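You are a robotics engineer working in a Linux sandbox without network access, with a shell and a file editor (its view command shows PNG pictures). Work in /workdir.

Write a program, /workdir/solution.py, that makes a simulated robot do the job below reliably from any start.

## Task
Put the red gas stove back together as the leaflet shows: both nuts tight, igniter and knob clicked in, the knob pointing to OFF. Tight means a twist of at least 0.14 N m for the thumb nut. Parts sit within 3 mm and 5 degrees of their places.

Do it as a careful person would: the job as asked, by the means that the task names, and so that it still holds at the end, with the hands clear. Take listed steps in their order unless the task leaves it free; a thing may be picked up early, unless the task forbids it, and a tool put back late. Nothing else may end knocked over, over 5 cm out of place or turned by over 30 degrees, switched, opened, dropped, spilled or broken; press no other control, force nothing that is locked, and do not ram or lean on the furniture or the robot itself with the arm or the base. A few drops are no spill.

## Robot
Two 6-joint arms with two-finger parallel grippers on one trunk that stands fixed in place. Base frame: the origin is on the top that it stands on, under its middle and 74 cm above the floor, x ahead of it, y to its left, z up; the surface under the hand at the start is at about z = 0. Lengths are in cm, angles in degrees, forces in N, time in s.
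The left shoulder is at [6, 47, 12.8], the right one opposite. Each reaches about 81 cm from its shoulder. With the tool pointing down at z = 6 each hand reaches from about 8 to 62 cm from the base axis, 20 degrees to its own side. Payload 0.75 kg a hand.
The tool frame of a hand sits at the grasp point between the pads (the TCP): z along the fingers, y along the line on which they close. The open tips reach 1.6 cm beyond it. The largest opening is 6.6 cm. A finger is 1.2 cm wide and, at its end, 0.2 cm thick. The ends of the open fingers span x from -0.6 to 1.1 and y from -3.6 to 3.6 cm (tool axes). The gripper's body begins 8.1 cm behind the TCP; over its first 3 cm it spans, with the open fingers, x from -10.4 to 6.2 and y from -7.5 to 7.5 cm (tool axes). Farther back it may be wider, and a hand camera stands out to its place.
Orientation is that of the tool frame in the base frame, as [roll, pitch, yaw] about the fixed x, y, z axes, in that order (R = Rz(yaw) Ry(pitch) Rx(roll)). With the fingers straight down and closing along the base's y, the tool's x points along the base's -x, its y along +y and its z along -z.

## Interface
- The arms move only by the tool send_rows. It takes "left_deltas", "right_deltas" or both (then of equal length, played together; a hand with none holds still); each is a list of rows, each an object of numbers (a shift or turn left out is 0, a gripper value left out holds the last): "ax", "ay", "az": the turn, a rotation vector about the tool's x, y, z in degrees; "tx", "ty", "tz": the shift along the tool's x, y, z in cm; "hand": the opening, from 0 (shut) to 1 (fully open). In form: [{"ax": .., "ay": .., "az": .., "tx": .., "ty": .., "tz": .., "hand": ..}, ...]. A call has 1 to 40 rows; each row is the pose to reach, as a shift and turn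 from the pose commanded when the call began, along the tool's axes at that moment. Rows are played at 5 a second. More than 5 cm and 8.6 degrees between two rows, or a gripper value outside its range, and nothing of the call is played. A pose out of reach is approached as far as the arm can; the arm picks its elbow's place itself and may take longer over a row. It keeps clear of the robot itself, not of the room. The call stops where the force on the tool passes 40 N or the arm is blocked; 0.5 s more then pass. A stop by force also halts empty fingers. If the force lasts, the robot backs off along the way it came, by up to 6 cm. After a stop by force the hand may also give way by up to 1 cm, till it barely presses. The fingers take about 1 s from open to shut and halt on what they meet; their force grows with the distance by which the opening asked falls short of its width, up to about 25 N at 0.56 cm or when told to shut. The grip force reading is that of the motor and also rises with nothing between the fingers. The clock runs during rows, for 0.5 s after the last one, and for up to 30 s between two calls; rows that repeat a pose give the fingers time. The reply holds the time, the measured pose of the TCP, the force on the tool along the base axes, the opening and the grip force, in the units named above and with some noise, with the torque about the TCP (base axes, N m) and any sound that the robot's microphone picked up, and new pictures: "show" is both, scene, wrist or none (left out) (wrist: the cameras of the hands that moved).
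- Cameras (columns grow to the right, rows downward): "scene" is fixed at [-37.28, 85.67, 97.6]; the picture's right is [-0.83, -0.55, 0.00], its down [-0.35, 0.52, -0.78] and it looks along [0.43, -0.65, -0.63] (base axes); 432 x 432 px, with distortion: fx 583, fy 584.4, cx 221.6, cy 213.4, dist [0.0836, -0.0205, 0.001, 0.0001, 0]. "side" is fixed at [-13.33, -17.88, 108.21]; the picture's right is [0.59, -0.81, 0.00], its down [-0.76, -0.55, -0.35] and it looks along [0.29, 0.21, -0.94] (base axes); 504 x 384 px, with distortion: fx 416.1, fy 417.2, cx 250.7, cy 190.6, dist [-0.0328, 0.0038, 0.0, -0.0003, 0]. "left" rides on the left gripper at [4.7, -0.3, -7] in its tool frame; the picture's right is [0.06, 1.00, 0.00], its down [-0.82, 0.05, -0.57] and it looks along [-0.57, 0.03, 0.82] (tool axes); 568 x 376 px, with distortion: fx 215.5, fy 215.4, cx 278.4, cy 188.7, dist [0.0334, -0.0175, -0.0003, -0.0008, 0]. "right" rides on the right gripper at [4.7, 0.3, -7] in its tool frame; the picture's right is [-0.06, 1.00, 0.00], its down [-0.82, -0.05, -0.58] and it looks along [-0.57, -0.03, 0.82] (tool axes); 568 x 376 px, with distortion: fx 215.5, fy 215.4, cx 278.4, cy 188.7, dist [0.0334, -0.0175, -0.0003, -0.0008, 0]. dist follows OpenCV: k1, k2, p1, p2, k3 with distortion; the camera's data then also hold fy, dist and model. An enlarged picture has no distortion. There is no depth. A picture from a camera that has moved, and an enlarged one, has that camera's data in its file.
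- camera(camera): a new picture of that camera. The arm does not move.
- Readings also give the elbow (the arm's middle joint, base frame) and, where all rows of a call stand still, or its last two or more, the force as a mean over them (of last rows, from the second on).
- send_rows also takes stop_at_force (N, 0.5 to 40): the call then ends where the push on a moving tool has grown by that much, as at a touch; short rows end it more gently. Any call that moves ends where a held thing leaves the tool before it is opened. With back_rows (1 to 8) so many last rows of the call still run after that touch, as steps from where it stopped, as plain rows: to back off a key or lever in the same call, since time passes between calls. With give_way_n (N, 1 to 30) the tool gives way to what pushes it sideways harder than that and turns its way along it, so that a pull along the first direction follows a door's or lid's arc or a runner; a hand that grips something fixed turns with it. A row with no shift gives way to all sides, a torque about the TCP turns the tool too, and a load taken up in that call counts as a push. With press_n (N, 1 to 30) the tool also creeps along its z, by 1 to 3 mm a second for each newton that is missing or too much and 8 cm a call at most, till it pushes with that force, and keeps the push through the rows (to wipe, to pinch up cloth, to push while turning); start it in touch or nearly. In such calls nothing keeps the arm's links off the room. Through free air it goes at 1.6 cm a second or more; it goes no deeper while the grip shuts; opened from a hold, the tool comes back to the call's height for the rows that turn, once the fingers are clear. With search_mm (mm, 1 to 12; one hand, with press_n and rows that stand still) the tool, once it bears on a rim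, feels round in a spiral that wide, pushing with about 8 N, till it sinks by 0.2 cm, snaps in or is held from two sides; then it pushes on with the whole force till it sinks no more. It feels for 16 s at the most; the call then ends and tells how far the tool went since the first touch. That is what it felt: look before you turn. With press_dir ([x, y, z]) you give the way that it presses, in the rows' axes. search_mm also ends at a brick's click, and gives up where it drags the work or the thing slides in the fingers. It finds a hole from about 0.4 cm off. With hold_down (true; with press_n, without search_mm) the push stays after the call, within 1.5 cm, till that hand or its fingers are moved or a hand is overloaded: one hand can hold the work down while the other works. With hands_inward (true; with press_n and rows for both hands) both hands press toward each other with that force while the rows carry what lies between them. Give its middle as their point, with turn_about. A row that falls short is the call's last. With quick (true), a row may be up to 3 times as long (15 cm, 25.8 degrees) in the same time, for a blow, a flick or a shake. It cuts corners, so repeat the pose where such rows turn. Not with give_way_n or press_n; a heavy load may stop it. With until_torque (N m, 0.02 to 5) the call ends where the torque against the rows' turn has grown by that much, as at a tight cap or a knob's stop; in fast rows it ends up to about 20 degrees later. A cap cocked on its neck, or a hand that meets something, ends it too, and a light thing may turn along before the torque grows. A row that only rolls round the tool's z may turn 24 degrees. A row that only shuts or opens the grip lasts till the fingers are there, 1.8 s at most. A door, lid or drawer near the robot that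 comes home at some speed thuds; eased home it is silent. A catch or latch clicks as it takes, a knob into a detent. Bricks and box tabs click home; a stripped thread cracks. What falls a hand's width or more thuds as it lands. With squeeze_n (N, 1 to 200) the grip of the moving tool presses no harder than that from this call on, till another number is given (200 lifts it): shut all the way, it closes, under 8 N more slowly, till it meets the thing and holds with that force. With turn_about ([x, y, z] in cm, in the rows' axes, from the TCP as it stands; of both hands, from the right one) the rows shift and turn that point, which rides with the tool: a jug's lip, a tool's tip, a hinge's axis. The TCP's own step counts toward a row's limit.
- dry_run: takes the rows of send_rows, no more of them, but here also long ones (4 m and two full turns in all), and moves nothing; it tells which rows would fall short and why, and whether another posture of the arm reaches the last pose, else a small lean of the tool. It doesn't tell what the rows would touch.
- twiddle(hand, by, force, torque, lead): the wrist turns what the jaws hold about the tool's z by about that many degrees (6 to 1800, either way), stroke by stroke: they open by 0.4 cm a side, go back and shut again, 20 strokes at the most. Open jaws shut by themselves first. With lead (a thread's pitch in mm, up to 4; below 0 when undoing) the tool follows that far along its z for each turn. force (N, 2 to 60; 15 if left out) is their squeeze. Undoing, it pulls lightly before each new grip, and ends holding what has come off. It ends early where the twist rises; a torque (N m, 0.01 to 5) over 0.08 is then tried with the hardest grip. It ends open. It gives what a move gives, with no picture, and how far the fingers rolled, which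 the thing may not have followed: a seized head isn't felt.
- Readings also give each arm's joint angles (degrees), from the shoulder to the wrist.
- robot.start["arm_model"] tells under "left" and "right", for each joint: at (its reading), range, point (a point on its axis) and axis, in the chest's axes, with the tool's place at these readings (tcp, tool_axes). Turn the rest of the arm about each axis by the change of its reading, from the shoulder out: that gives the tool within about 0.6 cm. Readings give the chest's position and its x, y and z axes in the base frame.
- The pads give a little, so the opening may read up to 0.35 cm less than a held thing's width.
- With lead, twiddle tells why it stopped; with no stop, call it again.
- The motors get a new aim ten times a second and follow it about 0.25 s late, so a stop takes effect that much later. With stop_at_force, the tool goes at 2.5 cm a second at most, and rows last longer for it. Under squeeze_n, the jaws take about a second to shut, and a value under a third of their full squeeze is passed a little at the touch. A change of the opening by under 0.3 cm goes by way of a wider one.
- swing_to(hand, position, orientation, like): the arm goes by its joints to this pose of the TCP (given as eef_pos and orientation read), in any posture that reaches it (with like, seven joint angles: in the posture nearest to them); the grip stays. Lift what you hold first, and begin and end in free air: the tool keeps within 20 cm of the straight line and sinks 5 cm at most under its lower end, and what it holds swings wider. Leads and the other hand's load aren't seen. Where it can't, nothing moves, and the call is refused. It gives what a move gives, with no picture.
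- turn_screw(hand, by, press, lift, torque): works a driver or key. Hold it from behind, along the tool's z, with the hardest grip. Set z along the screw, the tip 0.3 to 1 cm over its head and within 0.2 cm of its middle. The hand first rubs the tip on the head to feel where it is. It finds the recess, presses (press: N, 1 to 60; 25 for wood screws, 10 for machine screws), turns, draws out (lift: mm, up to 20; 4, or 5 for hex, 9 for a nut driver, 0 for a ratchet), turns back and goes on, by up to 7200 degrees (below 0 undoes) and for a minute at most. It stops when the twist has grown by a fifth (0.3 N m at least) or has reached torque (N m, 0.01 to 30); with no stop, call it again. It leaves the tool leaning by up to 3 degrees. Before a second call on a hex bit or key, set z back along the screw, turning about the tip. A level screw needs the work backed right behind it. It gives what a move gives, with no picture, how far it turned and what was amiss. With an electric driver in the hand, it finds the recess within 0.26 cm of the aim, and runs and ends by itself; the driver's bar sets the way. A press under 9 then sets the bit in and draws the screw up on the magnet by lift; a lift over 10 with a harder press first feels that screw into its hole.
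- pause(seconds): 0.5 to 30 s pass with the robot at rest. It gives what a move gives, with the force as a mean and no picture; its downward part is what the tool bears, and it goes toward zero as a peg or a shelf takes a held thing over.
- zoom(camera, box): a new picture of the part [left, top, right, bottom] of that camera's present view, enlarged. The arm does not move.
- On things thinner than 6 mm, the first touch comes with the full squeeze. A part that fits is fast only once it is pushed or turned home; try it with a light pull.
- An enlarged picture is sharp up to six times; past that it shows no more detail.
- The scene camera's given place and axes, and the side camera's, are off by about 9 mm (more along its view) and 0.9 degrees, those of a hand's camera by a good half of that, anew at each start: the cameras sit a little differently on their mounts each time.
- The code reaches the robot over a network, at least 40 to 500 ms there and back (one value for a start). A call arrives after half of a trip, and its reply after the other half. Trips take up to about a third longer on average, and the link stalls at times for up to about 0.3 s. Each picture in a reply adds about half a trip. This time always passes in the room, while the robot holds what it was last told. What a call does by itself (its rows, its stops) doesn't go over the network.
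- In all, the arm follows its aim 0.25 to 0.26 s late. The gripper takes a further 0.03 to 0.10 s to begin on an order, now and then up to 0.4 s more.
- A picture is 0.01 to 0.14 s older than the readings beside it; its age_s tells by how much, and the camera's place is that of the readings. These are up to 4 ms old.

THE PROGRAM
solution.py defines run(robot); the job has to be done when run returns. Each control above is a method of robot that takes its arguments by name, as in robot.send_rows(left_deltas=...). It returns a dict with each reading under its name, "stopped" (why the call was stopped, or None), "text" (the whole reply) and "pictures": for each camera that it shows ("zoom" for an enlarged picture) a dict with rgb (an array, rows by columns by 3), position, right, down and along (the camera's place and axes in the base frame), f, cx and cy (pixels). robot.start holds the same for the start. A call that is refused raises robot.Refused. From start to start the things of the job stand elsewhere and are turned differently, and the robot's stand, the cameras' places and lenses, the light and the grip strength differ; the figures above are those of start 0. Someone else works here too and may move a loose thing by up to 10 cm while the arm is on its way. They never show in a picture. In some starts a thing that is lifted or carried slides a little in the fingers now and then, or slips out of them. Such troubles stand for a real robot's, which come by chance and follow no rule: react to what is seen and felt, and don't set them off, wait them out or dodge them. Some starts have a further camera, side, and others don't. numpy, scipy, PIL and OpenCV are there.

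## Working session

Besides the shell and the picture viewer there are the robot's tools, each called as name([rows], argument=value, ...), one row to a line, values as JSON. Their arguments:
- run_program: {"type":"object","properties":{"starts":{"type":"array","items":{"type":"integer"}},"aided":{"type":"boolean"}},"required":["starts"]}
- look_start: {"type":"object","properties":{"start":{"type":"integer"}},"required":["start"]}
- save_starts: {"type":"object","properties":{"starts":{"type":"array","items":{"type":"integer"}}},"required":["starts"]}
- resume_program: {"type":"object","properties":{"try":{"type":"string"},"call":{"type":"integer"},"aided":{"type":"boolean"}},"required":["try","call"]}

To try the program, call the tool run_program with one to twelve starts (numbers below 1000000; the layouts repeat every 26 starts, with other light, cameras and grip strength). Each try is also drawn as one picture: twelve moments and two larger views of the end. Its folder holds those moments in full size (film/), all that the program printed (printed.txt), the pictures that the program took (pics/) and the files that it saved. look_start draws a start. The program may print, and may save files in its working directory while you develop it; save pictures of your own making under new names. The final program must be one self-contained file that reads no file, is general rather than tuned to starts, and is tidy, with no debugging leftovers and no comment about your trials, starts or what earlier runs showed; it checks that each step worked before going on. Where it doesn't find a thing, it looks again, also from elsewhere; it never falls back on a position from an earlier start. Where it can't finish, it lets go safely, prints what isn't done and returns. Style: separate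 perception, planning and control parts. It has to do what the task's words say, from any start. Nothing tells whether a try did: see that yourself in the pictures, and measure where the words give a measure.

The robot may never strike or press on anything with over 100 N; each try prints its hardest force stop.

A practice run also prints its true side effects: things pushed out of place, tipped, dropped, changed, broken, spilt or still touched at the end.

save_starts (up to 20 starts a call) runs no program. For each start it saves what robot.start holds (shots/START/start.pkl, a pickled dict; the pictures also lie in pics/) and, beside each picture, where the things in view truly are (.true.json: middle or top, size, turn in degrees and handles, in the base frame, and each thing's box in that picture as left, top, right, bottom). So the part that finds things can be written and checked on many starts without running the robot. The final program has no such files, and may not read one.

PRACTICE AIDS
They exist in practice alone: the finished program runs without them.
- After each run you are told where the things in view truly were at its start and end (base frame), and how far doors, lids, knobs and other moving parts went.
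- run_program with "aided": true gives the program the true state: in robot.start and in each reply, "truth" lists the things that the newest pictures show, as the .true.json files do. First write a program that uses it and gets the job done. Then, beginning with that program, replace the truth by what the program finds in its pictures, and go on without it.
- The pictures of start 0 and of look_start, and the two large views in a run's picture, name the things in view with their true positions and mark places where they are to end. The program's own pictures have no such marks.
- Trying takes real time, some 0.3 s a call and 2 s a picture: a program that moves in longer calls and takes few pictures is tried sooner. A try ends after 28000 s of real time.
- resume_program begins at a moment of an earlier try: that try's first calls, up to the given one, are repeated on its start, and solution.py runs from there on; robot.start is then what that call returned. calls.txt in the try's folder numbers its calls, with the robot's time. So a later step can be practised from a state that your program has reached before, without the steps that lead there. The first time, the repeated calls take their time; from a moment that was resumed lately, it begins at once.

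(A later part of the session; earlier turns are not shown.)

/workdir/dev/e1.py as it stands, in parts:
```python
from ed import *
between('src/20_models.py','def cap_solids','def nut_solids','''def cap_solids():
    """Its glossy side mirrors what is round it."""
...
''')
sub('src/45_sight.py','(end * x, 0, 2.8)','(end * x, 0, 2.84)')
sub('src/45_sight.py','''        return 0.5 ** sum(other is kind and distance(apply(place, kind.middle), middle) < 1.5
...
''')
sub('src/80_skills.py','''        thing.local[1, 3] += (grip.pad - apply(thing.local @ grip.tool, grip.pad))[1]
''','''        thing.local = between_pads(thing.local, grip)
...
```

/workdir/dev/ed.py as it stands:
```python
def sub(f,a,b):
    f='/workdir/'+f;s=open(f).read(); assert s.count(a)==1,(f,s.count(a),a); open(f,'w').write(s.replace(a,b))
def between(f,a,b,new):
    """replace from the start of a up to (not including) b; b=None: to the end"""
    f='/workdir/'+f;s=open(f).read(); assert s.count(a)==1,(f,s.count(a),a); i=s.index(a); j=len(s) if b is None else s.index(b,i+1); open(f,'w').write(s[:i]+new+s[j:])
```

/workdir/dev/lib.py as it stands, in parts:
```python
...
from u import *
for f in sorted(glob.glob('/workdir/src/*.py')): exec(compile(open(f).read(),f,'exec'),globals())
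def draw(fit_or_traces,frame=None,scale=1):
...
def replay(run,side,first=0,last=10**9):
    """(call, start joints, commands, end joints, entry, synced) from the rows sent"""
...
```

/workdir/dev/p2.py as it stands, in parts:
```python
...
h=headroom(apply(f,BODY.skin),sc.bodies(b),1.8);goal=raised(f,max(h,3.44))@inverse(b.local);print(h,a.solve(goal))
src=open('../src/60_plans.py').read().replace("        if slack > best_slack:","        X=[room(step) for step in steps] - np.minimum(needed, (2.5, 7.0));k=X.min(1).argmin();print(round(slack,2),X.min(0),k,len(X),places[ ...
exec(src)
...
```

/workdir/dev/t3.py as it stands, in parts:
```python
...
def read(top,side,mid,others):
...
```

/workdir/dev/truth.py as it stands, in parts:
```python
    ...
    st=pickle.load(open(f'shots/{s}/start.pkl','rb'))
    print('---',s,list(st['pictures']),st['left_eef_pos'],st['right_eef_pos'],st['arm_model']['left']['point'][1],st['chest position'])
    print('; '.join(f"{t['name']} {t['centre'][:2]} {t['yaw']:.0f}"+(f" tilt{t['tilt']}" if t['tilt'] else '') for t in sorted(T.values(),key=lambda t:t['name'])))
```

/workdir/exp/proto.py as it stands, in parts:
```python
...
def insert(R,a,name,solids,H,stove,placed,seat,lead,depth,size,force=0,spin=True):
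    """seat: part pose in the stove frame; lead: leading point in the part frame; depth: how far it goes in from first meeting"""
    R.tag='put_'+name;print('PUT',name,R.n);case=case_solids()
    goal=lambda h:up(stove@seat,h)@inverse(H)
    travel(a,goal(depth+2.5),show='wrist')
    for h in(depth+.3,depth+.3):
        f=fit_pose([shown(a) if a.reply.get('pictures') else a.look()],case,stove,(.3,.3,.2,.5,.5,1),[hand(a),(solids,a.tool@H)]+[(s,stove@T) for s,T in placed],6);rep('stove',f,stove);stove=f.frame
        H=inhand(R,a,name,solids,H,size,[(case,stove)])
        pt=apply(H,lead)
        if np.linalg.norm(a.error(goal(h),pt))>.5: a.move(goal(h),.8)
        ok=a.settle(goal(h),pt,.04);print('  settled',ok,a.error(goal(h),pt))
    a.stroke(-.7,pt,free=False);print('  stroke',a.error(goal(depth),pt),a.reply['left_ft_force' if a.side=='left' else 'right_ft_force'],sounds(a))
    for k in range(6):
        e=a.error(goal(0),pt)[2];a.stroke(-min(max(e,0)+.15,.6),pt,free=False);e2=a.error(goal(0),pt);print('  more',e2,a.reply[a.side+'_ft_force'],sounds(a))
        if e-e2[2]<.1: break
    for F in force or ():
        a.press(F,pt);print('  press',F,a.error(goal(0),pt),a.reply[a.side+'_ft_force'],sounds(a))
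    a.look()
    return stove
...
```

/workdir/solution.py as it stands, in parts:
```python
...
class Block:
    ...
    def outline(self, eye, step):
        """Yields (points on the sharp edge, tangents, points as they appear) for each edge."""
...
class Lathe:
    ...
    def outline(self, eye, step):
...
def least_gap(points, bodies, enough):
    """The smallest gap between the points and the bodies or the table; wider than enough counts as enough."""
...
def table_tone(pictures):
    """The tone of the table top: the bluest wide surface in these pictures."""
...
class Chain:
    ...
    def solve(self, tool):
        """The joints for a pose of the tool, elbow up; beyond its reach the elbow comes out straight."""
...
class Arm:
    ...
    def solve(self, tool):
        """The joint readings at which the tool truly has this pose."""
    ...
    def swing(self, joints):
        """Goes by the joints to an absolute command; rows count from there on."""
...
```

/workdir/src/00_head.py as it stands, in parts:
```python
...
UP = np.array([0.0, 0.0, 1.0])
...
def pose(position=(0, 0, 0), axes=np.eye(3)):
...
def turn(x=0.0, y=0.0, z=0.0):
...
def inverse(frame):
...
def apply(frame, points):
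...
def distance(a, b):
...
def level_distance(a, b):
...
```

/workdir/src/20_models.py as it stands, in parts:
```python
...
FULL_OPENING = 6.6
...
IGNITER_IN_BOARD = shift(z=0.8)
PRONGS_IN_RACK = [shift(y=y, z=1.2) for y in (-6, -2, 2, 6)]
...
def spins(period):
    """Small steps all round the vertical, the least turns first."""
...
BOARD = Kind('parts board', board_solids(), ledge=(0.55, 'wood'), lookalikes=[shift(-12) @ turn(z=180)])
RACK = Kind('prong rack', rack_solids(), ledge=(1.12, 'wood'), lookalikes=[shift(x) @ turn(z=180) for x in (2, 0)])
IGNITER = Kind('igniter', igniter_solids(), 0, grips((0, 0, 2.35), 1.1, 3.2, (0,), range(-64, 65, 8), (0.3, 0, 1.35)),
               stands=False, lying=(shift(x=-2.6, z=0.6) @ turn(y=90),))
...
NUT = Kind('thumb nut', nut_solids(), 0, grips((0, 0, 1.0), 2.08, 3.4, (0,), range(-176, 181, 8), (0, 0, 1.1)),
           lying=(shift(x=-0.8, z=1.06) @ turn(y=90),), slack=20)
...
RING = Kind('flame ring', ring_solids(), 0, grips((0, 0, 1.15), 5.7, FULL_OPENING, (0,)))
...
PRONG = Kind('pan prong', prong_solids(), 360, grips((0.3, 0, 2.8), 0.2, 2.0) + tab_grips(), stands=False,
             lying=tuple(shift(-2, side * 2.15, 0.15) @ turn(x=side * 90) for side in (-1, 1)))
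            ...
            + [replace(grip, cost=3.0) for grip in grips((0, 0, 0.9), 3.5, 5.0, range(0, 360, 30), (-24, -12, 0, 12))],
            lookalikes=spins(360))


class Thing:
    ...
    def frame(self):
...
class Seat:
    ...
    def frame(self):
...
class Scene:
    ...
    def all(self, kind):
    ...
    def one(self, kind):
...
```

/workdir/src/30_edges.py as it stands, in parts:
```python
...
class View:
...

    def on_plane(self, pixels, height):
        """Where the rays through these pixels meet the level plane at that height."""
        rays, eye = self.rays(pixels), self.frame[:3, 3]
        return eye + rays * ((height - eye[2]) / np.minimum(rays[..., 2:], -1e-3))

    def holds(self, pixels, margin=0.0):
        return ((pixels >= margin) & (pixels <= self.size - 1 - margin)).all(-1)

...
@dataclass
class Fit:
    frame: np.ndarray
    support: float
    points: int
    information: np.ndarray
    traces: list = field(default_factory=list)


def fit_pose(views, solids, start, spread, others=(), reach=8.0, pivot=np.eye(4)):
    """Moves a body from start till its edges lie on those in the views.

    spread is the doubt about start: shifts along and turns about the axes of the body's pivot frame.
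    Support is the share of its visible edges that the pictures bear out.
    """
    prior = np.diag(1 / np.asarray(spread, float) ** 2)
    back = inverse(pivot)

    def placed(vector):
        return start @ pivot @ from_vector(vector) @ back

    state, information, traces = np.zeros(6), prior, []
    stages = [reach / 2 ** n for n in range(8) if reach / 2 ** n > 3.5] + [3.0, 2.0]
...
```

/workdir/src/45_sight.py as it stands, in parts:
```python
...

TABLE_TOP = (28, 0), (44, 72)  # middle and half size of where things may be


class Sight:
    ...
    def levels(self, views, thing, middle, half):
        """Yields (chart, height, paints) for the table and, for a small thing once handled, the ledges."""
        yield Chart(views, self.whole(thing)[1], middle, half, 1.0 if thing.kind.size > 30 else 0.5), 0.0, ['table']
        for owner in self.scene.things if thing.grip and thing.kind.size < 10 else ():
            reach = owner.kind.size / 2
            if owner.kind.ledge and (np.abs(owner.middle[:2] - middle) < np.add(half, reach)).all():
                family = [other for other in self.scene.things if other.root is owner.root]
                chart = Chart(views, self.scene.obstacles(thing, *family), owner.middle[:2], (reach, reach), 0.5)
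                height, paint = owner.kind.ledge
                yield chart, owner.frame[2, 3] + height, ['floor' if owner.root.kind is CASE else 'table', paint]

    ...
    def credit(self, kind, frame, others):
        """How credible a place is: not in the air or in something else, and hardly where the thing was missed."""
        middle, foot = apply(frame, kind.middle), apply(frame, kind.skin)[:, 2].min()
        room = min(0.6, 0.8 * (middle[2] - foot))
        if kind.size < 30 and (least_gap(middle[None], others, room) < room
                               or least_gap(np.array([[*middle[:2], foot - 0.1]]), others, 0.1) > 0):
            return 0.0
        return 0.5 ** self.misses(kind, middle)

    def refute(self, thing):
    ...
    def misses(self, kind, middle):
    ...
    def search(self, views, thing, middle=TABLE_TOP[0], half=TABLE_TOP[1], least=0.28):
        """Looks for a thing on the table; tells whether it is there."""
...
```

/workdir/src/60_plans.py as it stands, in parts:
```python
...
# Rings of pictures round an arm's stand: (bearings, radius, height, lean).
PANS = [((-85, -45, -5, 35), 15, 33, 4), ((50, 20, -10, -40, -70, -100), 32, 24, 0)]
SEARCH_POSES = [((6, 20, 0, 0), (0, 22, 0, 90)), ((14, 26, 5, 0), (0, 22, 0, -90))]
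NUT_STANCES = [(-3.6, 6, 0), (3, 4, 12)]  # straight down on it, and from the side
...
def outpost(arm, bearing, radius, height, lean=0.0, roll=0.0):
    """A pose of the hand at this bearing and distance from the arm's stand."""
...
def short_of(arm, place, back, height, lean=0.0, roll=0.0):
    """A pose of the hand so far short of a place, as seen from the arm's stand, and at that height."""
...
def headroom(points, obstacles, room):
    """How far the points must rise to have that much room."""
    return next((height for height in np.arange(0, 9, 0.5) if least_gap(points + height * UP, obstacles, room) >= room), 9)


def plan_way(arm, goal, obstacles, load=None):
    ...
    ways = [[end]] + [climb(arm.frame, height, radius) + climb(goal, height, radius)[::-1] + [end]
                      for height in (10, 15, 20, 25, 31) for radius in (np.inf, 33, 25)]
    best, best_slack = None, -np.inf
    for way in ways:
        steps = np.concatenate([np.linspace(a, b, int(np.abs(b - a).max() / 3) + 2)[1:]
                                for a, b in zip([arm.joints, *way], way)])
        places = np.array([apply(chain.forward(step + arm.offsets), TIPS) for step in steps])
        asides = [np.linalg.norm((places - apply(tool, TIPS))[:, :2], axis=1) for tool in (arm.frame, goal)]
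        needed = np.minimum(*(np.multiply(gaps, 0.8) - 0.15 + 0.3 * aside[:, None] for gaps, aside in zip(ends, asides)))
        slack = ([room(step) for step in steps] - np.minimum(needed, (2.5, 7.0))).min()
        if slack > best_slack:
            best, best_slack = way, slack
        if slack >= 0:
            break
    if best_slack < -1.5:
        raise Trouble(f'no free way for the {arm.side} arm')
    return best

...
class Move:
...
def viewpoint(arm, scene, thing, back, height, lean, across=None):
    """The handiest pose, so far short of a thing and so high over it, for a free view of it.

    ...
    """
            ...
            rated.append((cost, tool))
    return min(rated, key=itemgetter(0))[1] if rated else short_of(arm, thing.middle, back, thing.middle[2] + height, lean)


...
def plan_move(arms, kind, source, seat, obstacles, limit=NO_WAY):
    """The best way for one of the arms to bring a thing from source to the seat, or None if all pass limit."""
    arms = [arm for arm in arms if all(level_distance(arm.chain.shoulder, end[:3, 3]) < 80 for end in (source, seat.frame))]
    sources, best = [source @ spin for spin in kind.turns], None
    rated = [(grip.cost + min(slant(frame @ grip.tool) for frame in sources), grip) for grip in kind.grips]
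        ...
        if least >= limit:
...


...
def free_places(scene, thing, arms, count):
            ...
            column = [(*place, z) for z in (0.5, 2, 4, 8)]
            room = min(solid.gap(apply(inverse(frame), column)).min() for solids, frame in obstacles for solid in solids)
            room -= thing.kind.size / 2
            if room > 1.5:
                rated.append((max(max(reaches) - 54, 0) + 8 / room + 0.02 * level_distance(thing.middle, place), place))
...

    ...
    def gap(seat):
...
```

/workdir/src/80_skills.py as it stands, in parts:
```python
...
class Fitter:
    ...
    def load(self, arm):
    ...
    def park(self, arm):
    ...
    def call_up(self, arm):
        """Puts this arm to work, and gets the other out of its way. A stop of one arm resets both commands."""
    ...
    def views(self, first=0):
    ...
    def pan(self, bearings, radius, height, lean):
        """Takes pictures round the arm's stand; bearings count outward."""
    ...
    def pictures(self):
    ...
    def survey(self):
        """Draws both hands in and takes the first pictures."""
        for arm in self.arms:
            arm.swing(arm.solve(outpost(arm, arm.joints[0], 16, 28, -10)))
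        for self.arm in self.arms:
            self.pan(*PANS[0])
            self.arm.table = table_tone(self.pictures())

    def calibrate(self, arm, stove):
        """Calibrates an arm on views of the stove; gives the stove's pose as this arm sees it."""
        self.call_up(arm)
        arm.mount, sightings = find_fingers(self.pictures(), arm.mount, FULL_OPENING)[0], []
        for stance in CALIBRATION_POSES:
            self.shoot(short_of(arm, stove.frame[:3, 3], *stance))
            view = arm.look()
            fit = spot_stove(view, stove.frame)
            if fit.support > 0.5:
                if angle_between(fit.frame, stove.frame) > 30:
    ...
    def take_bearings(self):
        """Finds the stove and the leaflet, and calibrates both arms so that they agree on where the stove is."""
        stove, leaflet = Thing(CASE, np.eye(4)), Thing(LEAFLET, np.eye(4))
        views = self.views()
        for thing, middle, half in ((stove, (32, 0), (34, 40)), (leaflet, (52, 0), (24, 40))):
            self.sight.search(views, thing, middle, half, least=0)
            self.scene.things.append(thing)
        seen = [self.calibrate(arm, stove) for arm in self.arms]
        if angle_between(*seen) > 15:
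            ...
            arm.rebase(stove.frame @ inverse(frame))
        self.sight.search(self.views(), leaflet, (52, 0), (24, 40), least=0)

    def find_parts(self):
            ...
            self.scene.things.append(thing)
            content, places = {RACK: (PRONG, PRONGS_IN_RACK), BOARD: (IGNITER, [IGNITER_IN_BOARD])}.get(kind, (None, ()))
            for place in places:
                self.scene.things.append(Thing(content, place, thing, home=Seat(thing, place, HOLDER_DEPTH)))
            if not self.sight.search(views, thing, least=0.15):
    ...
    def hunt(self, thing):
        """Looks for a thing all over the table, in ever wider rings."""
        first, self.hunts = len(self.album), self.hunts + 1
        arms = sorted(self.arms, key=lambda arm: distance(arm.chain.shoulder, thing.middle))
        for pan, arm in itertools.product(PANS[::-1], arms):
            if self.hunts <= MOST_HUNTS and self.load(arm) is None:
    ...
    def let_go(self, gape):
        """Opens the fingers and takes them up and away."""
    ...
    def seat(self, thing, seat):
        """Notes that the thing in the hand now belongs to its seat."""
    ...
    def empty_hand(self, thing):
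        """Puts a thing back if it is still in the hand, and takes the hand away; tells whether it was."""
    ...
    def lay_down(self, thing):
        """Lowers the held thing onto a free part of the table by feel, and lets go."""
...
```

```bash
cd /workdir/dev; python3 - <<'E'
from lib import *
for i,q,cmds,new,e,sync in replay('028_start248','right',76,91):
    r=e['r'];print(i,e['name'],'cmd-q',(cmds[-1]-q).round(2),'moved',(new-q).round(2),r['right_eef_pos'],r['right_ft_force'],len(cmds))
    if i==83: print((cmds-q).round(2),q.round(1),r['text'][:900])
E
cd ..; grep -n -B14 -A3 "release prong False" runs/028_start253/dev.txt | cut -c1-200; grep -n "TROUBLE\|look_round\|hunt" runs/028_start2{47,49,50,51,52,53,54,55,68,69}/dev.txt | cut -c10-170
```

```text
76 send_rows cmd-q [-0.69  0.    2.58  1.77 -4.72 -1.68] moved [-0.71  1.36  2.77  1.7  -4.43 -1.59] [25.16, -10.83, 6.31] [-0.5, -1.7, -1.4] 6
78 send_rows cmd-q [ 0.06 -1.2  -0.29  0.05 -0.5   0.01] moved [ 0.09 -0.06 -0.01  0.02 -0.61 -0.01] [25.2, -10.6, 6.36] [0.8, 3.2, -0.4] 4
79 send_rows cmd-q [ 0.06 -1.2  -0.29 -0.16  0.14  0.01] moved [ 0.07 -0.02  0.   -0.11  0.28  0.12] [25.14, -10.68, 6.37] [-0.6, -1.0, -1.8] 4
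80 send_rows cmd-q [ 0.06 -1.2  -0.29 -0.2  -0.17  0.01] moved [-0.01  0.07 -0.07 -0.08 -0.4  -0.06] [25.25, -10.54, 6.36] [2.6, 3.6, 0.2] 4
81 send_rows cmd-q [ 0.06 -1.2  -0.29 -0.11  0.37  0.01] moved [-0.01 -0.07  0.05 -0.07  0.6   0.01] [25.17, -10.76, 6.38] [-0.6, -0.1, -1.0] 4
82 send_rows cmd-q [ 0.06 -1.2  -0.29 -0.02 -0.33  0.01] moved [ 0.08  0.01  0.   -0.14 -0.5   0.15] [25.24, -10.6, 6.38] [2.5, 3.5, -0.3] 4
83 send_rows cmd-q [ 0.06 -0.25 -0.29 -0.02 -0.02  0.01] moved [-0.04  0.67  0.06  0.13 -0.01 -0.11] [25.18, -10.69, 5.87] [-0.3, -1.7, -3.3] 8
[[ 0.06 -0.03 -0.29 -0.02 -0.02  0.01]
 [ 0.06  0.21 -0.29 -0.02 -0.02  0.01]
 [ 0.06  0.44 -0.29 -0.02 -0.02  0.01]
 [ 0.06  0.64 -0.29 -0.02 -0.02  0.01]
 [ 0.06  0.8  -0.29 -0.02 -0.02  0.01]
 [ 0.06  0.92 -0.29 -0.02 -0.02  0.01]
 [ 0.06  0.92 -0.29 -0.02 -0.02  0.01]
 [ 0.06 -0.25 -0.29 -0.02 -0.02  0.01]] [ 62.2  26.8  90.5  -0.2  60.6 -65. ] time_s: 281.7
left_eef_pos: [30.09, 54.13, 22.01]
left_orientation: [177.1, -0.7, -168.3]
left_ft_force: [2.1, 0.0, 0.2]
left_wrist_torque: [0.01, 0.0, -0.02]
left_width: 6.61
left_grasp_force: 0.0
left_joint angles: [-14.2, -20.0, 0.0, 112.0, -2.9, 88.6, -2.4]
left_elbow: [1.42, 45.8, 43.02]
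right_eef_pos: [25.18, -10.69, 5.87]
right_orientation: [-178.7, 0.5, -52.6]
right_ft_force: [-0.3, -1.7, -3.3]
right_wrist_torque: [0.21, -0.2, 0.03]
right_width: 2.09
right_grasp_force: 22.8
right_joint angles: [62.2, 16.2, 0.0, 101.8, -0.2, 60.6, -65.1]
right_elbow: [12.6, -34.45, 40.11]
right joints allow a turn about the tool's z of: [240.0, -110.0]
chest position: [0.02, -0.01, 12.8]
chest axes: [[1.0, 0.0, 0.0], [0.0, 1.0, 0.0], [0.0, 0.0, 1.0]]
stops so far: 1, the hardest at 40 N
stopped in row 5 (right hand): the force on the tool passed its limit at 40 N (the readings are from after the s
84 swing_to cmd-q [ 0.06 -1.21 -0.29 -0.02 -0.02  0.01] moved [ 0.13  0.   -0.01 -0.21  0.09  0.23] [25.14, -10.7, 5.87] [0.9, 0.2, -1.1] 1
85 send_rows cmd-q [-0.08 -1.56 -0.62  0.19  0.58 -0.21] moved [-0.04 -0.32 -0.3   0.31  0.5  -0.18] [25.1, -10.63, 6.24] [2.4, 3.6, 0.0] 3
86 send_rows cmd-q [-0.07 -1.69  0.09 -0.12 -0.22 -0.06] moved [-0.09 -0.45  0.45 -0.04 -0.32 -0.07] [25.12, -10.76, 6.35] [0.1, 1.4, -1.9] 3
88 send_rows cmd-q [ 0.05 -1.2  -0.3  -0.32 -0.55  0.01] moved [ 0.02 -0.05 -0.   -0.09 -0.35 -0.03] [25.19, -10.65, 6.39] [-0.6, -0.3, -1.1] 4
89 send_rows cmd-q [ 0.05 -1.2  -0.3  -0.3  -0.21  0.01] moved [-0.02  0.03 -0.1  -0.17 -0.3  -0.33] [25.32, -10.54, 6.42] [1.4, 3.0, -1.2] 4
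90 send_rows cmd-q [ 0.05 -1.2  -0.3  -0.11  0.23  0.01] moved [-0.01 -0.09  0.1  -0.16  0.16  0.06] [25.32, -10.66, 6.43] [0.6, 3.2, -0.7] 4
91 send_rows cmd-q [ 0.05 -0.29 -0.3  -0.05 -0.    0.01] moved [ 0.02  0.83 -0.11  0.02  0.05 -0.09] [25.28, -10.69, 5.89] [-1.8, -1.7, -4.9] 8
385- 423  1053   fit 147 stove  0.78/202 [-0.02 0.01 -0.01|-0.2 0.0 0.0] z -0.04
386- 423  1053   fit 148 plate  0.97/68 [-0.03 0.02 0.01|0.0 -0.0 0.1] z 6.04
387- 424  1053   fit 149 prong  0.82/154 [-0.04 0.05 -0.01|0.5 0.4 0.1] z 7.88
388- 424  1053   held prong True [0.03 0.00 0.01|-0.0 0.6 -0.1]
389- 424  1053   settle [-0.00 -0.03 -0.02]
390- 426  1058   land [0.07 -0.00 -0.37]
391- 428  1062   sink [0.06 0.13 0.48][-0.7, -6.8, 0.5]
392- 429  1064   press 5 z 6.40 
393- 429  1064   put latched=False lean 15
394- 431  1068   fit 150 stove  0.85/543 [0.03 0.01 0.04|-0.1 -0.1 -0.0] z -0.00
395- 433  1080   fit 151 stove  0.81/727 [-0.06 0.00 -0.01|-0.1 -0.1 -0.2] z -0.01
396- 434  1080   fit 153 prong x2 0.44/335 [0.00 -0.25 0.28|10.8 14.5 1.1] z 6.55
397- 434  1080   misfit prong 0.80 18.1
398- 434  1080   fit 155 prong x2 0.84/260 [-0.34 0.30 0.60|20.2 21.0 0.8] z 6.88
399: 434  1080   release prong False [-0.45 -0.02 0.60|-0.4 29.2 0.5] TRUE -
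400- 434  1080 reach_for prong left lean 13 cost 1.6 to plate
401- 437  1092   fit 156 stove  0.85/623 [0.01 0.12 -0.03|0.1 -0.1 0.3] z -0.04
402- 437  1092   fit 157 prong  0.80/61 [-0.02 -0.01 0.00|0.0 -0.0 0.2] z 6.90
start250/dev.txt:21:  22    82 hunt knob
start251/dev.txt:21:  22    81 hunt knob
start251/dev.txt:150: 210   580 TROUBLE Trouble stopped in row 8 (left hand): the held thing left the tool 
start251/dev.txt:153: 214   585 look_round nut
start252/dev.txt:144: 178   506 look_round nut
start253/dev.txt:47:  42   158 look_round body
start254/dev.txt:68:  58   268 look_round nut
start254/dev.txt:457: 520  1622 TROUBLE Trouble stopped in row 3 (right hand): it sank and bears again, or is held from two sides 
start268/dev.txt:72:  78   265 TROUBLE Trouble stopped in row 7 (right hand): the held thing left the tool 
start268/dev.txt:75:  82   270 look_round nut
start269/dev.txt:143: 172   453 look_round nut
```

```bash
cd /workdir/dev; python3 - <<'E'
from ed import *
sub('src/45_sight.py','''        """Yields (chart, height, paints) for the table and, for a small thing once handled, the ledges."""
''','''        """Yields (chart, height, paints) for the table and, for a small thing, the ledges on which it may rest."""
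''')
sub('src/45_sight.py','''        for owner in self.scene.things if thing.grip and thing.kind.size < 10 else ():
''','''        owners = self.scene.things if thing.grip else self.scene.all(BOARD)
        for owner in owners if thing.kind.size < 10 else ():
''')
sub('src/45_sight.py','''        """How credible a place is: not in the air or in something else, and hardly where the thing was missed."""
''','''        """How credible a place is: not in the air or in something else, and hardly where the thing was missed.

        Nor is a nut likely close by the ring, a stretch of whose rim may pass for one.
        """
''')
sub('src/45_sight.py','''        return 0.5 ** self.misses(kind, middle)
''','''        by_ring = kind is NUT and distance(self.scene.one(RING).middle, middle) < 7
        return 0.5 ** (self.misses(kind, middle) + by_ring)
''')
E
cd ..; python3 - <<'E'
import glob,re,collections
R=collections.defaultdict(list)
for f in sorted(glob.glob('runs/02[2-8]_*/dev.txt')):
    cur=None
    for l in open(f):
        m=re.search(r' put (\w+) \w+ to (\w+)',l)
        if m: cur=[m[1],m[2],None,0]
        m=re.search(r'sink \[(\S+) (\S+) (\S+?)\]',l)
        if m and cur: cur[2]=float(m[3]);cur[3]=0
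        if '  press' in l and cur: cur[3]+=1
        m=re.search(r'release (\w+) (\w+)',l)
        if m and cur and cur[2] is not None: R[cur[0],cur[1]].append((cur[2],cur[3],m[2],f[5:17]));cur=None
for k,v in R.items():
    if k[0] in('prong','ring','cap','plate','body') and k[1]!='table':
        print(k,len(v),'pressed:',' '.join('%.2f%s'%(h,'' if ok=='True' else 'X') for h,p,ok,_ in sorted(v) if p),'| bad unpressed',[(h,r) for h,p,ok,r in v if not p and ok!='True'])
E
```

```text
('body', 'stove') 49 pressed: 0.24 | bad unpressed []
('plate', 'stove') 50 pressed: 0.16 0.18X 0.18 0.19X 0.19 0.20 0.39 | bad unpressed []
('ring', 'body') 54 pressed: 0.15X 0.17 0.19 0.24 0.49 | bad unpressed [(-0.04, '024_start208'), (0.01, '024_start218'), (0.14, '024_start218'), (0.02, '024_start218'), (-0.01, '024_start218'), (0.03, '024_start218'), (0.11, '024_start218'), (-0.07, '024_start221')]
('cap', 'ring') 52 pressed: 0.18X 0.23X 0.23 0.23 0.25 0.26X 0.33X 0.49 0.85 | bad unpressed [(0.03, '022_start168'), (0.09, '022_start178'), (0.12, '022_start188'), (0.1, '022_start188')]
('prong', 'plate') 239 pressed: 0.15 0.16 0.16 0.16 0.16 0.16 0.16 0.17 0.19 0.19 0.21 0.21 0.22 0.23 0.23 0.23 0.23 0.25 0.25 0.25 0.26 0.28 0.28 0.29 0.29 0.29 0.29 0.33 0.34 0.35 0.36 0.36 0.39 0.39 0.39 0.40 0.43 0.44 0.46 0.47 0.48X 0.52X 0.52 0.55 0.65 0.70 0.78 0.98 | bad unpressed [(0.01, '024_start213')]
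('prong', 'rack') 2 pressed: 0.30X | bad unpressed [(0.02, '022_start178')]
```

```bash
cd /workdir; cat src/*.py > /tmp/clean.py; python3 - <<'E'
import ast,re,collections
s=open('/tmp/clean.py').read();t=ast.parse(s)
loads=collections.Counter()
for n in ast.walk(t):
    if isinstance(n,ast.Name) and isinstance(n.ctx,ast.Load): loads[n.id]+=1
    if isinstance(n,ast.Attribute) and isinstance(n.ctx,ast.Load): loads[n.attr]+=1
for n in ast.walk(t):
    if isinstance(n,(ast.FunctionDef,ast.ClassDef)) and not loads[n.name] and not n.name.startswith('__'): print('unused def',n.name)
    if isinstance(n,ast.Attribute) and isinstance(n.ctx,ast.Store) and not loads[n.attr]: print('unused attr',n.attr,n.lineno)
    if isinstance(n,ast.Name) and isinstance(n.ctx,ast.Store) and not loads[n.id] and n.id!='_': print('unused name',n.id,n.lineno)
    if isinstance(n,ast.alias) and not loads[n.asname or n.name]: print('unused import',n.name)
    if isinstance(n,ast.FunctionDef):
        L={m.id for m in ast.walk(n) if isinstance(m,ast.Name) and isinstance(m.ctx,ast.Load)}
        for a in n.args.args:
            if a.arg not in L and a.arg!='self': print('unused arg',n.name,a.arg)
        for m in ast.walk(n):
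            if isinstance(m,ast.Name) and isinstance(m.ctx,ast.Store) and m.id not in L and m.id!='_': print('unused local',n.name,m.id)
        if n.end_lineno-n.lineno>28: print('long',n.name,n.end_lineno-n.lineno)
E
grep -n "traces\|read_frame\|self.index\|self.step\|field" src/*.py | cut -c1-150; cat exp/d1.py | head -40
```

```text
long fit_pose 30
long plan_way 37
unused def on_plane
long candidates 29
src/00_head.py:7:from dataclasses import dataclass, field, replace
src/30_edges.py:18:        self.read_frame = pose(picture['position'], left @ right)
src/30_edges.py:19:        self.frame = self.read_frame if frame is None else frame
src/30_edges.py:73:        self.step = spacing * scale
src/30_edges.py:74:        pieces = [piece for solid in solids if solid.traced for piece in solid.outline(local_eye, self.step)]
src/30_edges.py:90:        self.index = index[keep]
src/30_edges.py:91:        self.points, self.tangents = points[self.index], tangents[self.index]
src/30_edges.py:137:    traces: list = field(default_factory=list)
src/30_edges.py:152:    state, information, traces = np.zeros(6), prior, []
src/30_edges.py:155:        traces = [Trace(view, solids, placed(state), others) for view in views]
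src/30_edges.py:156:        traces = [trace for trace in traces if len(trace.points) > 3]
src/30_edges.py:157:        if not traces:
src/30_edges.py:160:        for trace in traces:
src/30_edges.py:165:            gaps, weights = map(np.concatenate, zip(*(trace.match(placed(state), width) for trace in traces)))
src/30_edges.py:169:    found = np.concatenate([trace.match(placed(state), 1.5)[1] for trace in traces]) > 0.15
src/30_edges.py:170:    return Fit(placed(state), float(found.mean()), len(found), information, traces)
src/35_find.py:44:        self.step, self.layers, self.sources = step, {}, []
src/35_find.py:75:        for (x, y), z, paint in zip(np.rint(points[:, :2] / self.step).astype(int), points[:, 2], paints):


# ---- experiment: drop nuts again and again, read them ----
def _run(robot):
    F=Fitter(robot);F.survey();F.take_bearings();F.find_parts();rng=np.random.default_rng(int(abs(robot.start['left_eef_pos'][0])*1000))
    sc=F.scene;stove=sc.one(CASE);nuts=sc.all(NUT)
    for k in range(9):
        nut=nuts[k%2]
        try:
            for _ in range(3):
                if F.examine(nut): break
                F.miss(nut)
            obstacles=sc.obstacles(nut);arm=nearest(F.arms,nut.frame);best=None
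            for g in NUT.grips:
                c,T=best_turn(arm,[nut.frame@s for s in NUT.turns],g,obstacles,best[0] if best else NO_WAY)
                if T is not None: best=(c,T,g)
            if best is None: log('NO GRIP');continue
            if not F.reach_for(nut,Move(arm,best[2],best[1],Seat(None,np.eye(4)),best[0])): continue
            F.lift(nut)
            if k in (4,7): p=apply(stove.frame,(rng.choice([-1,1])*5,rng.uniform(-4,4),10))
            else: p=free_places(sc,nut,[arm],8)[rng.integers(8)][:3,3]+(0,0,rng.uniform(4,8))
            F.go(arm,short_of(arm,p,0,p[2],rng.uniform(-30,30),rng.uniform(-40,40)));arm.set_fingers(4);nut.put(shift(*nut.middle[:2]));F.let_go(4);F.look_round(nut)
        except (Trouble,DeadEnd) as e:
            log('EXC',e)
            with suppress(Trouble,DeadEnd):
                if not F.empty_hand(nut): F.look_round(nut)
    F.wind_up()
```

```bash
cd /workdir/dev; python3 - <<'E'
from ed import *
f='src/30_edges.py'
between(f,'    def on_plane(','    def holds(','')
sub(f,'''        self.read_frame = pose(picture['position'], left @ right)
        self.frame = self.read_frame if frame is None else frame
''','''        self.frame = pose(picture['position'], left @ right) if frame is None else frame
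''')
sub(f,'''        self.step = spacing * scale
''','')
sub(f,'solid.outline(local_eye, self.step)','solid.outline(local_eye, spacing * scale)')
sub(f,'''        self.index = index[keep]
        self.points, self.tangents = points[self.index], tangents[self.index]
''','''        self.points, self.tangents = points[index[keep]], tangents[index[keep]]
''')
sub(f,'''class Fit:
    frame: np.ndarray
    support: float
    points: int
    information: np.ndarray
    traces: list = field(default_factory=list)
''','''class Fit:
    """The pose of a body as the views show it."""

    frame: np.ndarray
    support: float           # the share of its visible edges that they bear out
    points: int              # on those edges
    information: np.ndarray  # the inverse of the pose's covariance
''')
sub(f,'''    Support is the share of its visible edges that the pictures bear out.
''','')
sub(f,'len(found), information, traces)','len(found), information)')
sub('src/00_head.py','dataclass, field, replace','dataclass, replace')

f='src/60_plans.py'
sub(f,'''    return next((height for height in np.arange(0, 9, 0.5) if least_gap(points + height * UP, obstacles, room) >= room), 9)
''','''    heights = np.arange(0, 9, 0.5)
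    return next((height for height in heights if least_gap(points + height * UP, obstacles, room) >= room), 9)
''')
sub(f,'''        needed = np.minimum(*(np.multiply(gaps, 0.8) - 0.15 + 0.3 * aside[:, None] for gaps, aside in zip(ends, asides)))
''','''        needed = np.minimum(*(0.8 * np.array(gaps) - 0.15 + 0.3 * aside[:, None] for gaps, aside in zip(ends, asides)))
''')
sub(f,'''    return min(rated, key=itemgetter(0))[1] if rated else short_of(arm, thing.middle, back, thing.middle[2] + height, lean)
''','''    if not rated:
        return short_of(arm, thing.middle, back, thing.middle[2] + height, lean)
    return min(rated, key=itemgetter(0))[1]
''')
sub(f,'''    arms = [arm for arm in arms if all(level_distance(arm.chain.shoulder, end[:3, 3]) < 80 for end in (source, seat.frame))]
''','''    ends = source[:3, 3], seat.frame[:3, 3]
    arms = [arm for arm in arms if all(level_distance(arm.chain.shoulder, end) < 80 for end in ends)]
''')
sub(f,'''            room = min(solid.gap(apply(inverse(frame), column)).min() for solids, frame in obstacles for solid in solids)
            room -= thing.kind.size / 2
''','''            gaps = [solid.gap(apply(inverse(frame), column)) for solids, frame in obstacles for solid in solids]
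            room = np.min(gaps) - thing.kind.size / 2
''')

f='src/80_skills.py'
sub(f,'''            content, places = {RACK: (PRONG, PRONGS_IN_RACK), BOARD: (IGNITER, [IGNITER_IN_BOARD])}.get(kind, (None, ()))
            for place in places:
''','''            for content, place in CONTENTS.get(kind, ()):
''')
sub('src/20_models.py','''            lookalikes=spins(360))
''','''            lookalikes=spins(360))
CONTENTS = {RACK: [(PRONG, place) for place in PRONGS_IN_RACK], BOARD: [(IGNITER, IGNITER_IN_BOARD)]}
''')
sub(f,'''        """Draws both hands in and takes the first pictures."""
        for arm in self.arms:
            arm.swing(arm.solve(outpost(arm, arm.joints[0], 16, 28, -10)))
        for self.arm in self.arms:
            self.pan(*PANS[0])
            self.arm.table = table_tone(self.pictures())
''','''        """Draws both hands in, looks round and takes bearings; where that fails, it looks again from farther out."""
        for arm in self.arms:
            arm.swing(arm.solve(outpost(arm, arm.joints[0], 16, 28, -10)))
        for arm in self.arms:
            self.arm = arm
            self.pan(*NEAR_PAN)
            arm.table = table_tone(self.pictures())
        try:
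            self.take_bearings()
        except Trouble as trouble:
            print(f'Looking again: {trouble}.')
            for arm in self.arms:
                self.call_up(arm)
                self.pan(*FAR_PAN)
            self.take_bearings()
''')
sub(f,'''        views = self.views()
        for thing, middle, half in ((stove, (32, 0), (34, 40)), (leaflet, (52, 0), (24, 40))):
            self.sight.search(views, thing, middle, half, least=0)
''','''        views = self.views()
        self.scene.things.clear()
        for thing, area in ((stove, BETWEEN_THE_ARMS), (leaflet, FAR_SIDE)):
            self.sight.search(views, thing, *area, least=0)
''')
sub(f,'leaflet, (52, 0), (24, 40), least=0)','leaflet, *FAR_SIDE, least=0)')
sub(f,'itertools.product(PANS[::-1], arms)','itertools.product((FAR_PAN, NEAR_PAN), arms)')
sub(f,'"""Looks for a thing all over the table, in ever wider rings."""','"""Looks for a thing all over the table, with each free hand in turn."""')
sub(f,'''        for self.arm in self.arms:
            thing = self.load(self.arm)
            with suppress(Trouble, DeadEnd):
                if thing:
                    self.empty_hand(thing)
            with suppress(Trouble):
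                if self.load(self.arm):
                    self.lay_down(thing)
            with suppress(Trouble):
                if self.arm.opening < FULL_OPENING - 0.3:
                    self.let_go(max(self.arm.opening + 1, 3))
                self.park(self.arm)
''','''        for arm in self.arms:
            self.arm, thing = arm, self.load(arm)
            with suppress(Trouble, DeadEnd):
                if thing:
                    self.empty_hand(thing)
            self.arm = arm
            with suppress(Trouble):
                if self.load(arm):
                    self.lay_down(thing)
            with suppress(Trouble):
                if arm.opening < FULL_OPENING - 0.3:
                    self.let_go(max(arm.opening + 1, 3))
                self.park(arm)
''')
sub('src/60_plans.py','''PANS = [((-85, -45, -5, 35), 15, 33, 4), ((50, 20, -10, -40, -70, -100), 32, 24, 0)]
''','''NEAR_PAN = (-85, -45, -5, 35), 15, 33, 4
FAR_PAN = (50, 20, -10, -40, -70, -100), 32, 24, 0
''')
sub('src/45_sight.py','''TABLE_TOP = (28, 0), (44, 72)  # middle and half size of where things may be
''','''# Areas to search: (middle, half size).
TABLE_TOP = (28, 0), (44, 72)
BETWEEN_THE_ARMS = (32, 0), (34, 40)
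FAR_SIDE = (52, 0), (24, 40)
''')
E
cd ..; cat > mk.sh <<'E'
#!/bin/bash
cat /workdir/src/*.py | sed 's/len(found), information)/len(found), information, traces)/; s/^\(    information: np.ndarray.*\)$/\1\n    traces: tuple = ()/' | cat - /workdir/exp/harness.py "$@" > /workdir/solution.py; python3 -m py_compile /workdir/solution.py
E
sed -i "s/exec(compile(open(f).read(),f,'exec'),globals())/exec(compile(open(f).read().replace('len(found), information)','len(found), information, traces)').replace(\"  # the inverse of the pose's covariance\",';traces: tuple = ()'),f,'exec'),globals())/" dev/lib.py
awk 'length>120{print FILENAME":"FNR": "length}' src/*.py; grep -n "PANS" src/*.py
cat src/*.py > /tmp/clean.py; python3 - <<'E'
import re
s=open('/tmp/clean.py').read();print('triple blank',len(re.findall(r'\n\n\n\n',s)),'trailing',len(re.findall(r' +\n',s)), [m.start() for m in re.finditer(r'[^\n]\n{1,2}# =====+\n# [A-Z]',s)])
E
cd dev; sed -i 's/F.survey();F.take_bearings()/F.survey()/' f3.py; export OMP_NUM_THREADS=1; ls ../runs/028*/log.pkl | wc -l; (timeout 560 python3 f3.py 0 028_,022_start168 > /tmp/a0.txt 2>&1 & timeout 560 python3 f3.py 1 028_,022_start168 > /tmp/a1.txt 2>&1; wait); cat /tmp/a0.txt /tmp/a1.txt
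```

```text
triple blank 1 trailing 0 [28906]
11
022_start168 stove 0.7/0 leaflet 0.8/-1 plate 0.8/-0 rack 0.1/1 board 0.1/1 body 0.1/-0 ring 0.5/-0 cap 0.1/0 knob 0.1/130 nut 0.7/0 nut 1.5/0 22s 296MB
028_start248 stove 0.7/1 leaflet 0.3/-0 plate 0.1/-1 rack 0.2/0 board 0.1/0 body 0.1/0 ring 0.3/0 cap 0.2/0 knob 0.5/-106 nut 0.1/-0 nut 0.1/-0 21s 314MB
  HUNT stove knob
028_start250 stove 1.1/0 leaflet 3.2/-10!! plate 0.2/-0 rack 0.4/0 board 0.2/1 body 0.3/-0 ring 0.1/0 cap 0.1/-0 knob 12.0/174!! nut 0.1/0 nut 0.3/0 20s 336MB
028_start252 stove 0.9/0 plate 0.1/-0 rack 0.4/0 board 0.1/-0 body 0.3/1 ring 0.1/0 cap 0.2/-0 knob 0.3/-141 nut 0.4/0 nut 0.3/0 19s 352MB
028_start254 stove 0.4/0 leaflet 0.7/1 plate 0.2/-0 rack 0.0/-0 board 0.1/0 body 0.1/0 ring 0.2/-0 cap 0.1/0 knob 0.3/-154 nut 0.3/-0 nut 0.2/0 20s 369MB
028_start268 stove 0.1/1 plate 0.1/-0 rack 1.2/-1 board 0.0/-0 body 0.1/0 ring 0.0/-0 cap 0.1/-0 knob 0.9/127 nut 0.4/0 nut 0.7/-0 18s 392MB
028_start247 stove 0.8/0 leaflet 0.5/0 plate 0.2/-0 rack 0.2/-1 board 0.1/0 body 0.2/0 ring 0.1/-0 cap 0.0/0 knob 0.1/-177 nut 0.1/-0 nut 0.6/0 20s 278MB
028_start249 stove 1.3/1 leaflet 0.3/-0 plate 0.3/0 rack 0.3/-0 board 0.2/-0 body 0.2/0 ring 0.3/-0 cap 0.2/-0 knob 0.1/-99 nut 0.1/-0 nut 0.2/0 20s 299MB
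  HUNT stove knob
028_start251 stove 0.7/1 leaflet 0.3/0 plate 0.1/-0 rack 0.3/0 board 0.2/0 body 0.1/1 ring 0.0/0 cap 0.1/0 knob 18.4/-0!! nut 0.0/0 nut 0.5/0 21s 318MB
028_start253 stove 0.8/0 leaflet 0.4/0 plate 0.1/-1 rack 0.2/-0 board 0.2/0 body 0.1/0 ring 0.1/0 cap 0.2/-0 knob 0.1/-23 nut 0.1/-0 nut 0.3/-0 20s 335MB
028_start255 stove 0.7/0 leaflet 0.3/1 plate 0.2/0 rack 0.1/0 board 0.0/0 body 0.1/0 ring 0.1/-0 cap 0.2/0 knob 0.1/-93 nut 0.1/0 nut 0.1/-0 21s 353MB
028_start269 stove 1.2/0 leaflet 0.6/-0 plate 0.2/0 rack 0.3/-1 board 0.3/-1 body 0.2/0 ring 0.2/-0 cap 0.3/-0 knob 1.9/6 nut 0.1/0 nut 1.3/-0 22s 373MB
```

```bash
cd /workdir; python3 - <<'E'
import glob,re
for k,f in enumerate(sorted(glob.glob('src/*.py'))):
    s=open(f).read().strip('\n')+'\n';open(f,'w').write(('\n\n' if k else '')+s)
E
rm -rf src_ctx13b; cp -r src src_ctx13b; cat src/*.py > solution.py; python3 -c "import solution,re;s=open('solution.py').read();print(len(s.splitlines()),len(re.findall(r'\n\n\n\n',s)))"; grep -n "open(\|imwrite\|pickle\|truth" solution.py
```

```text
2402 0
```

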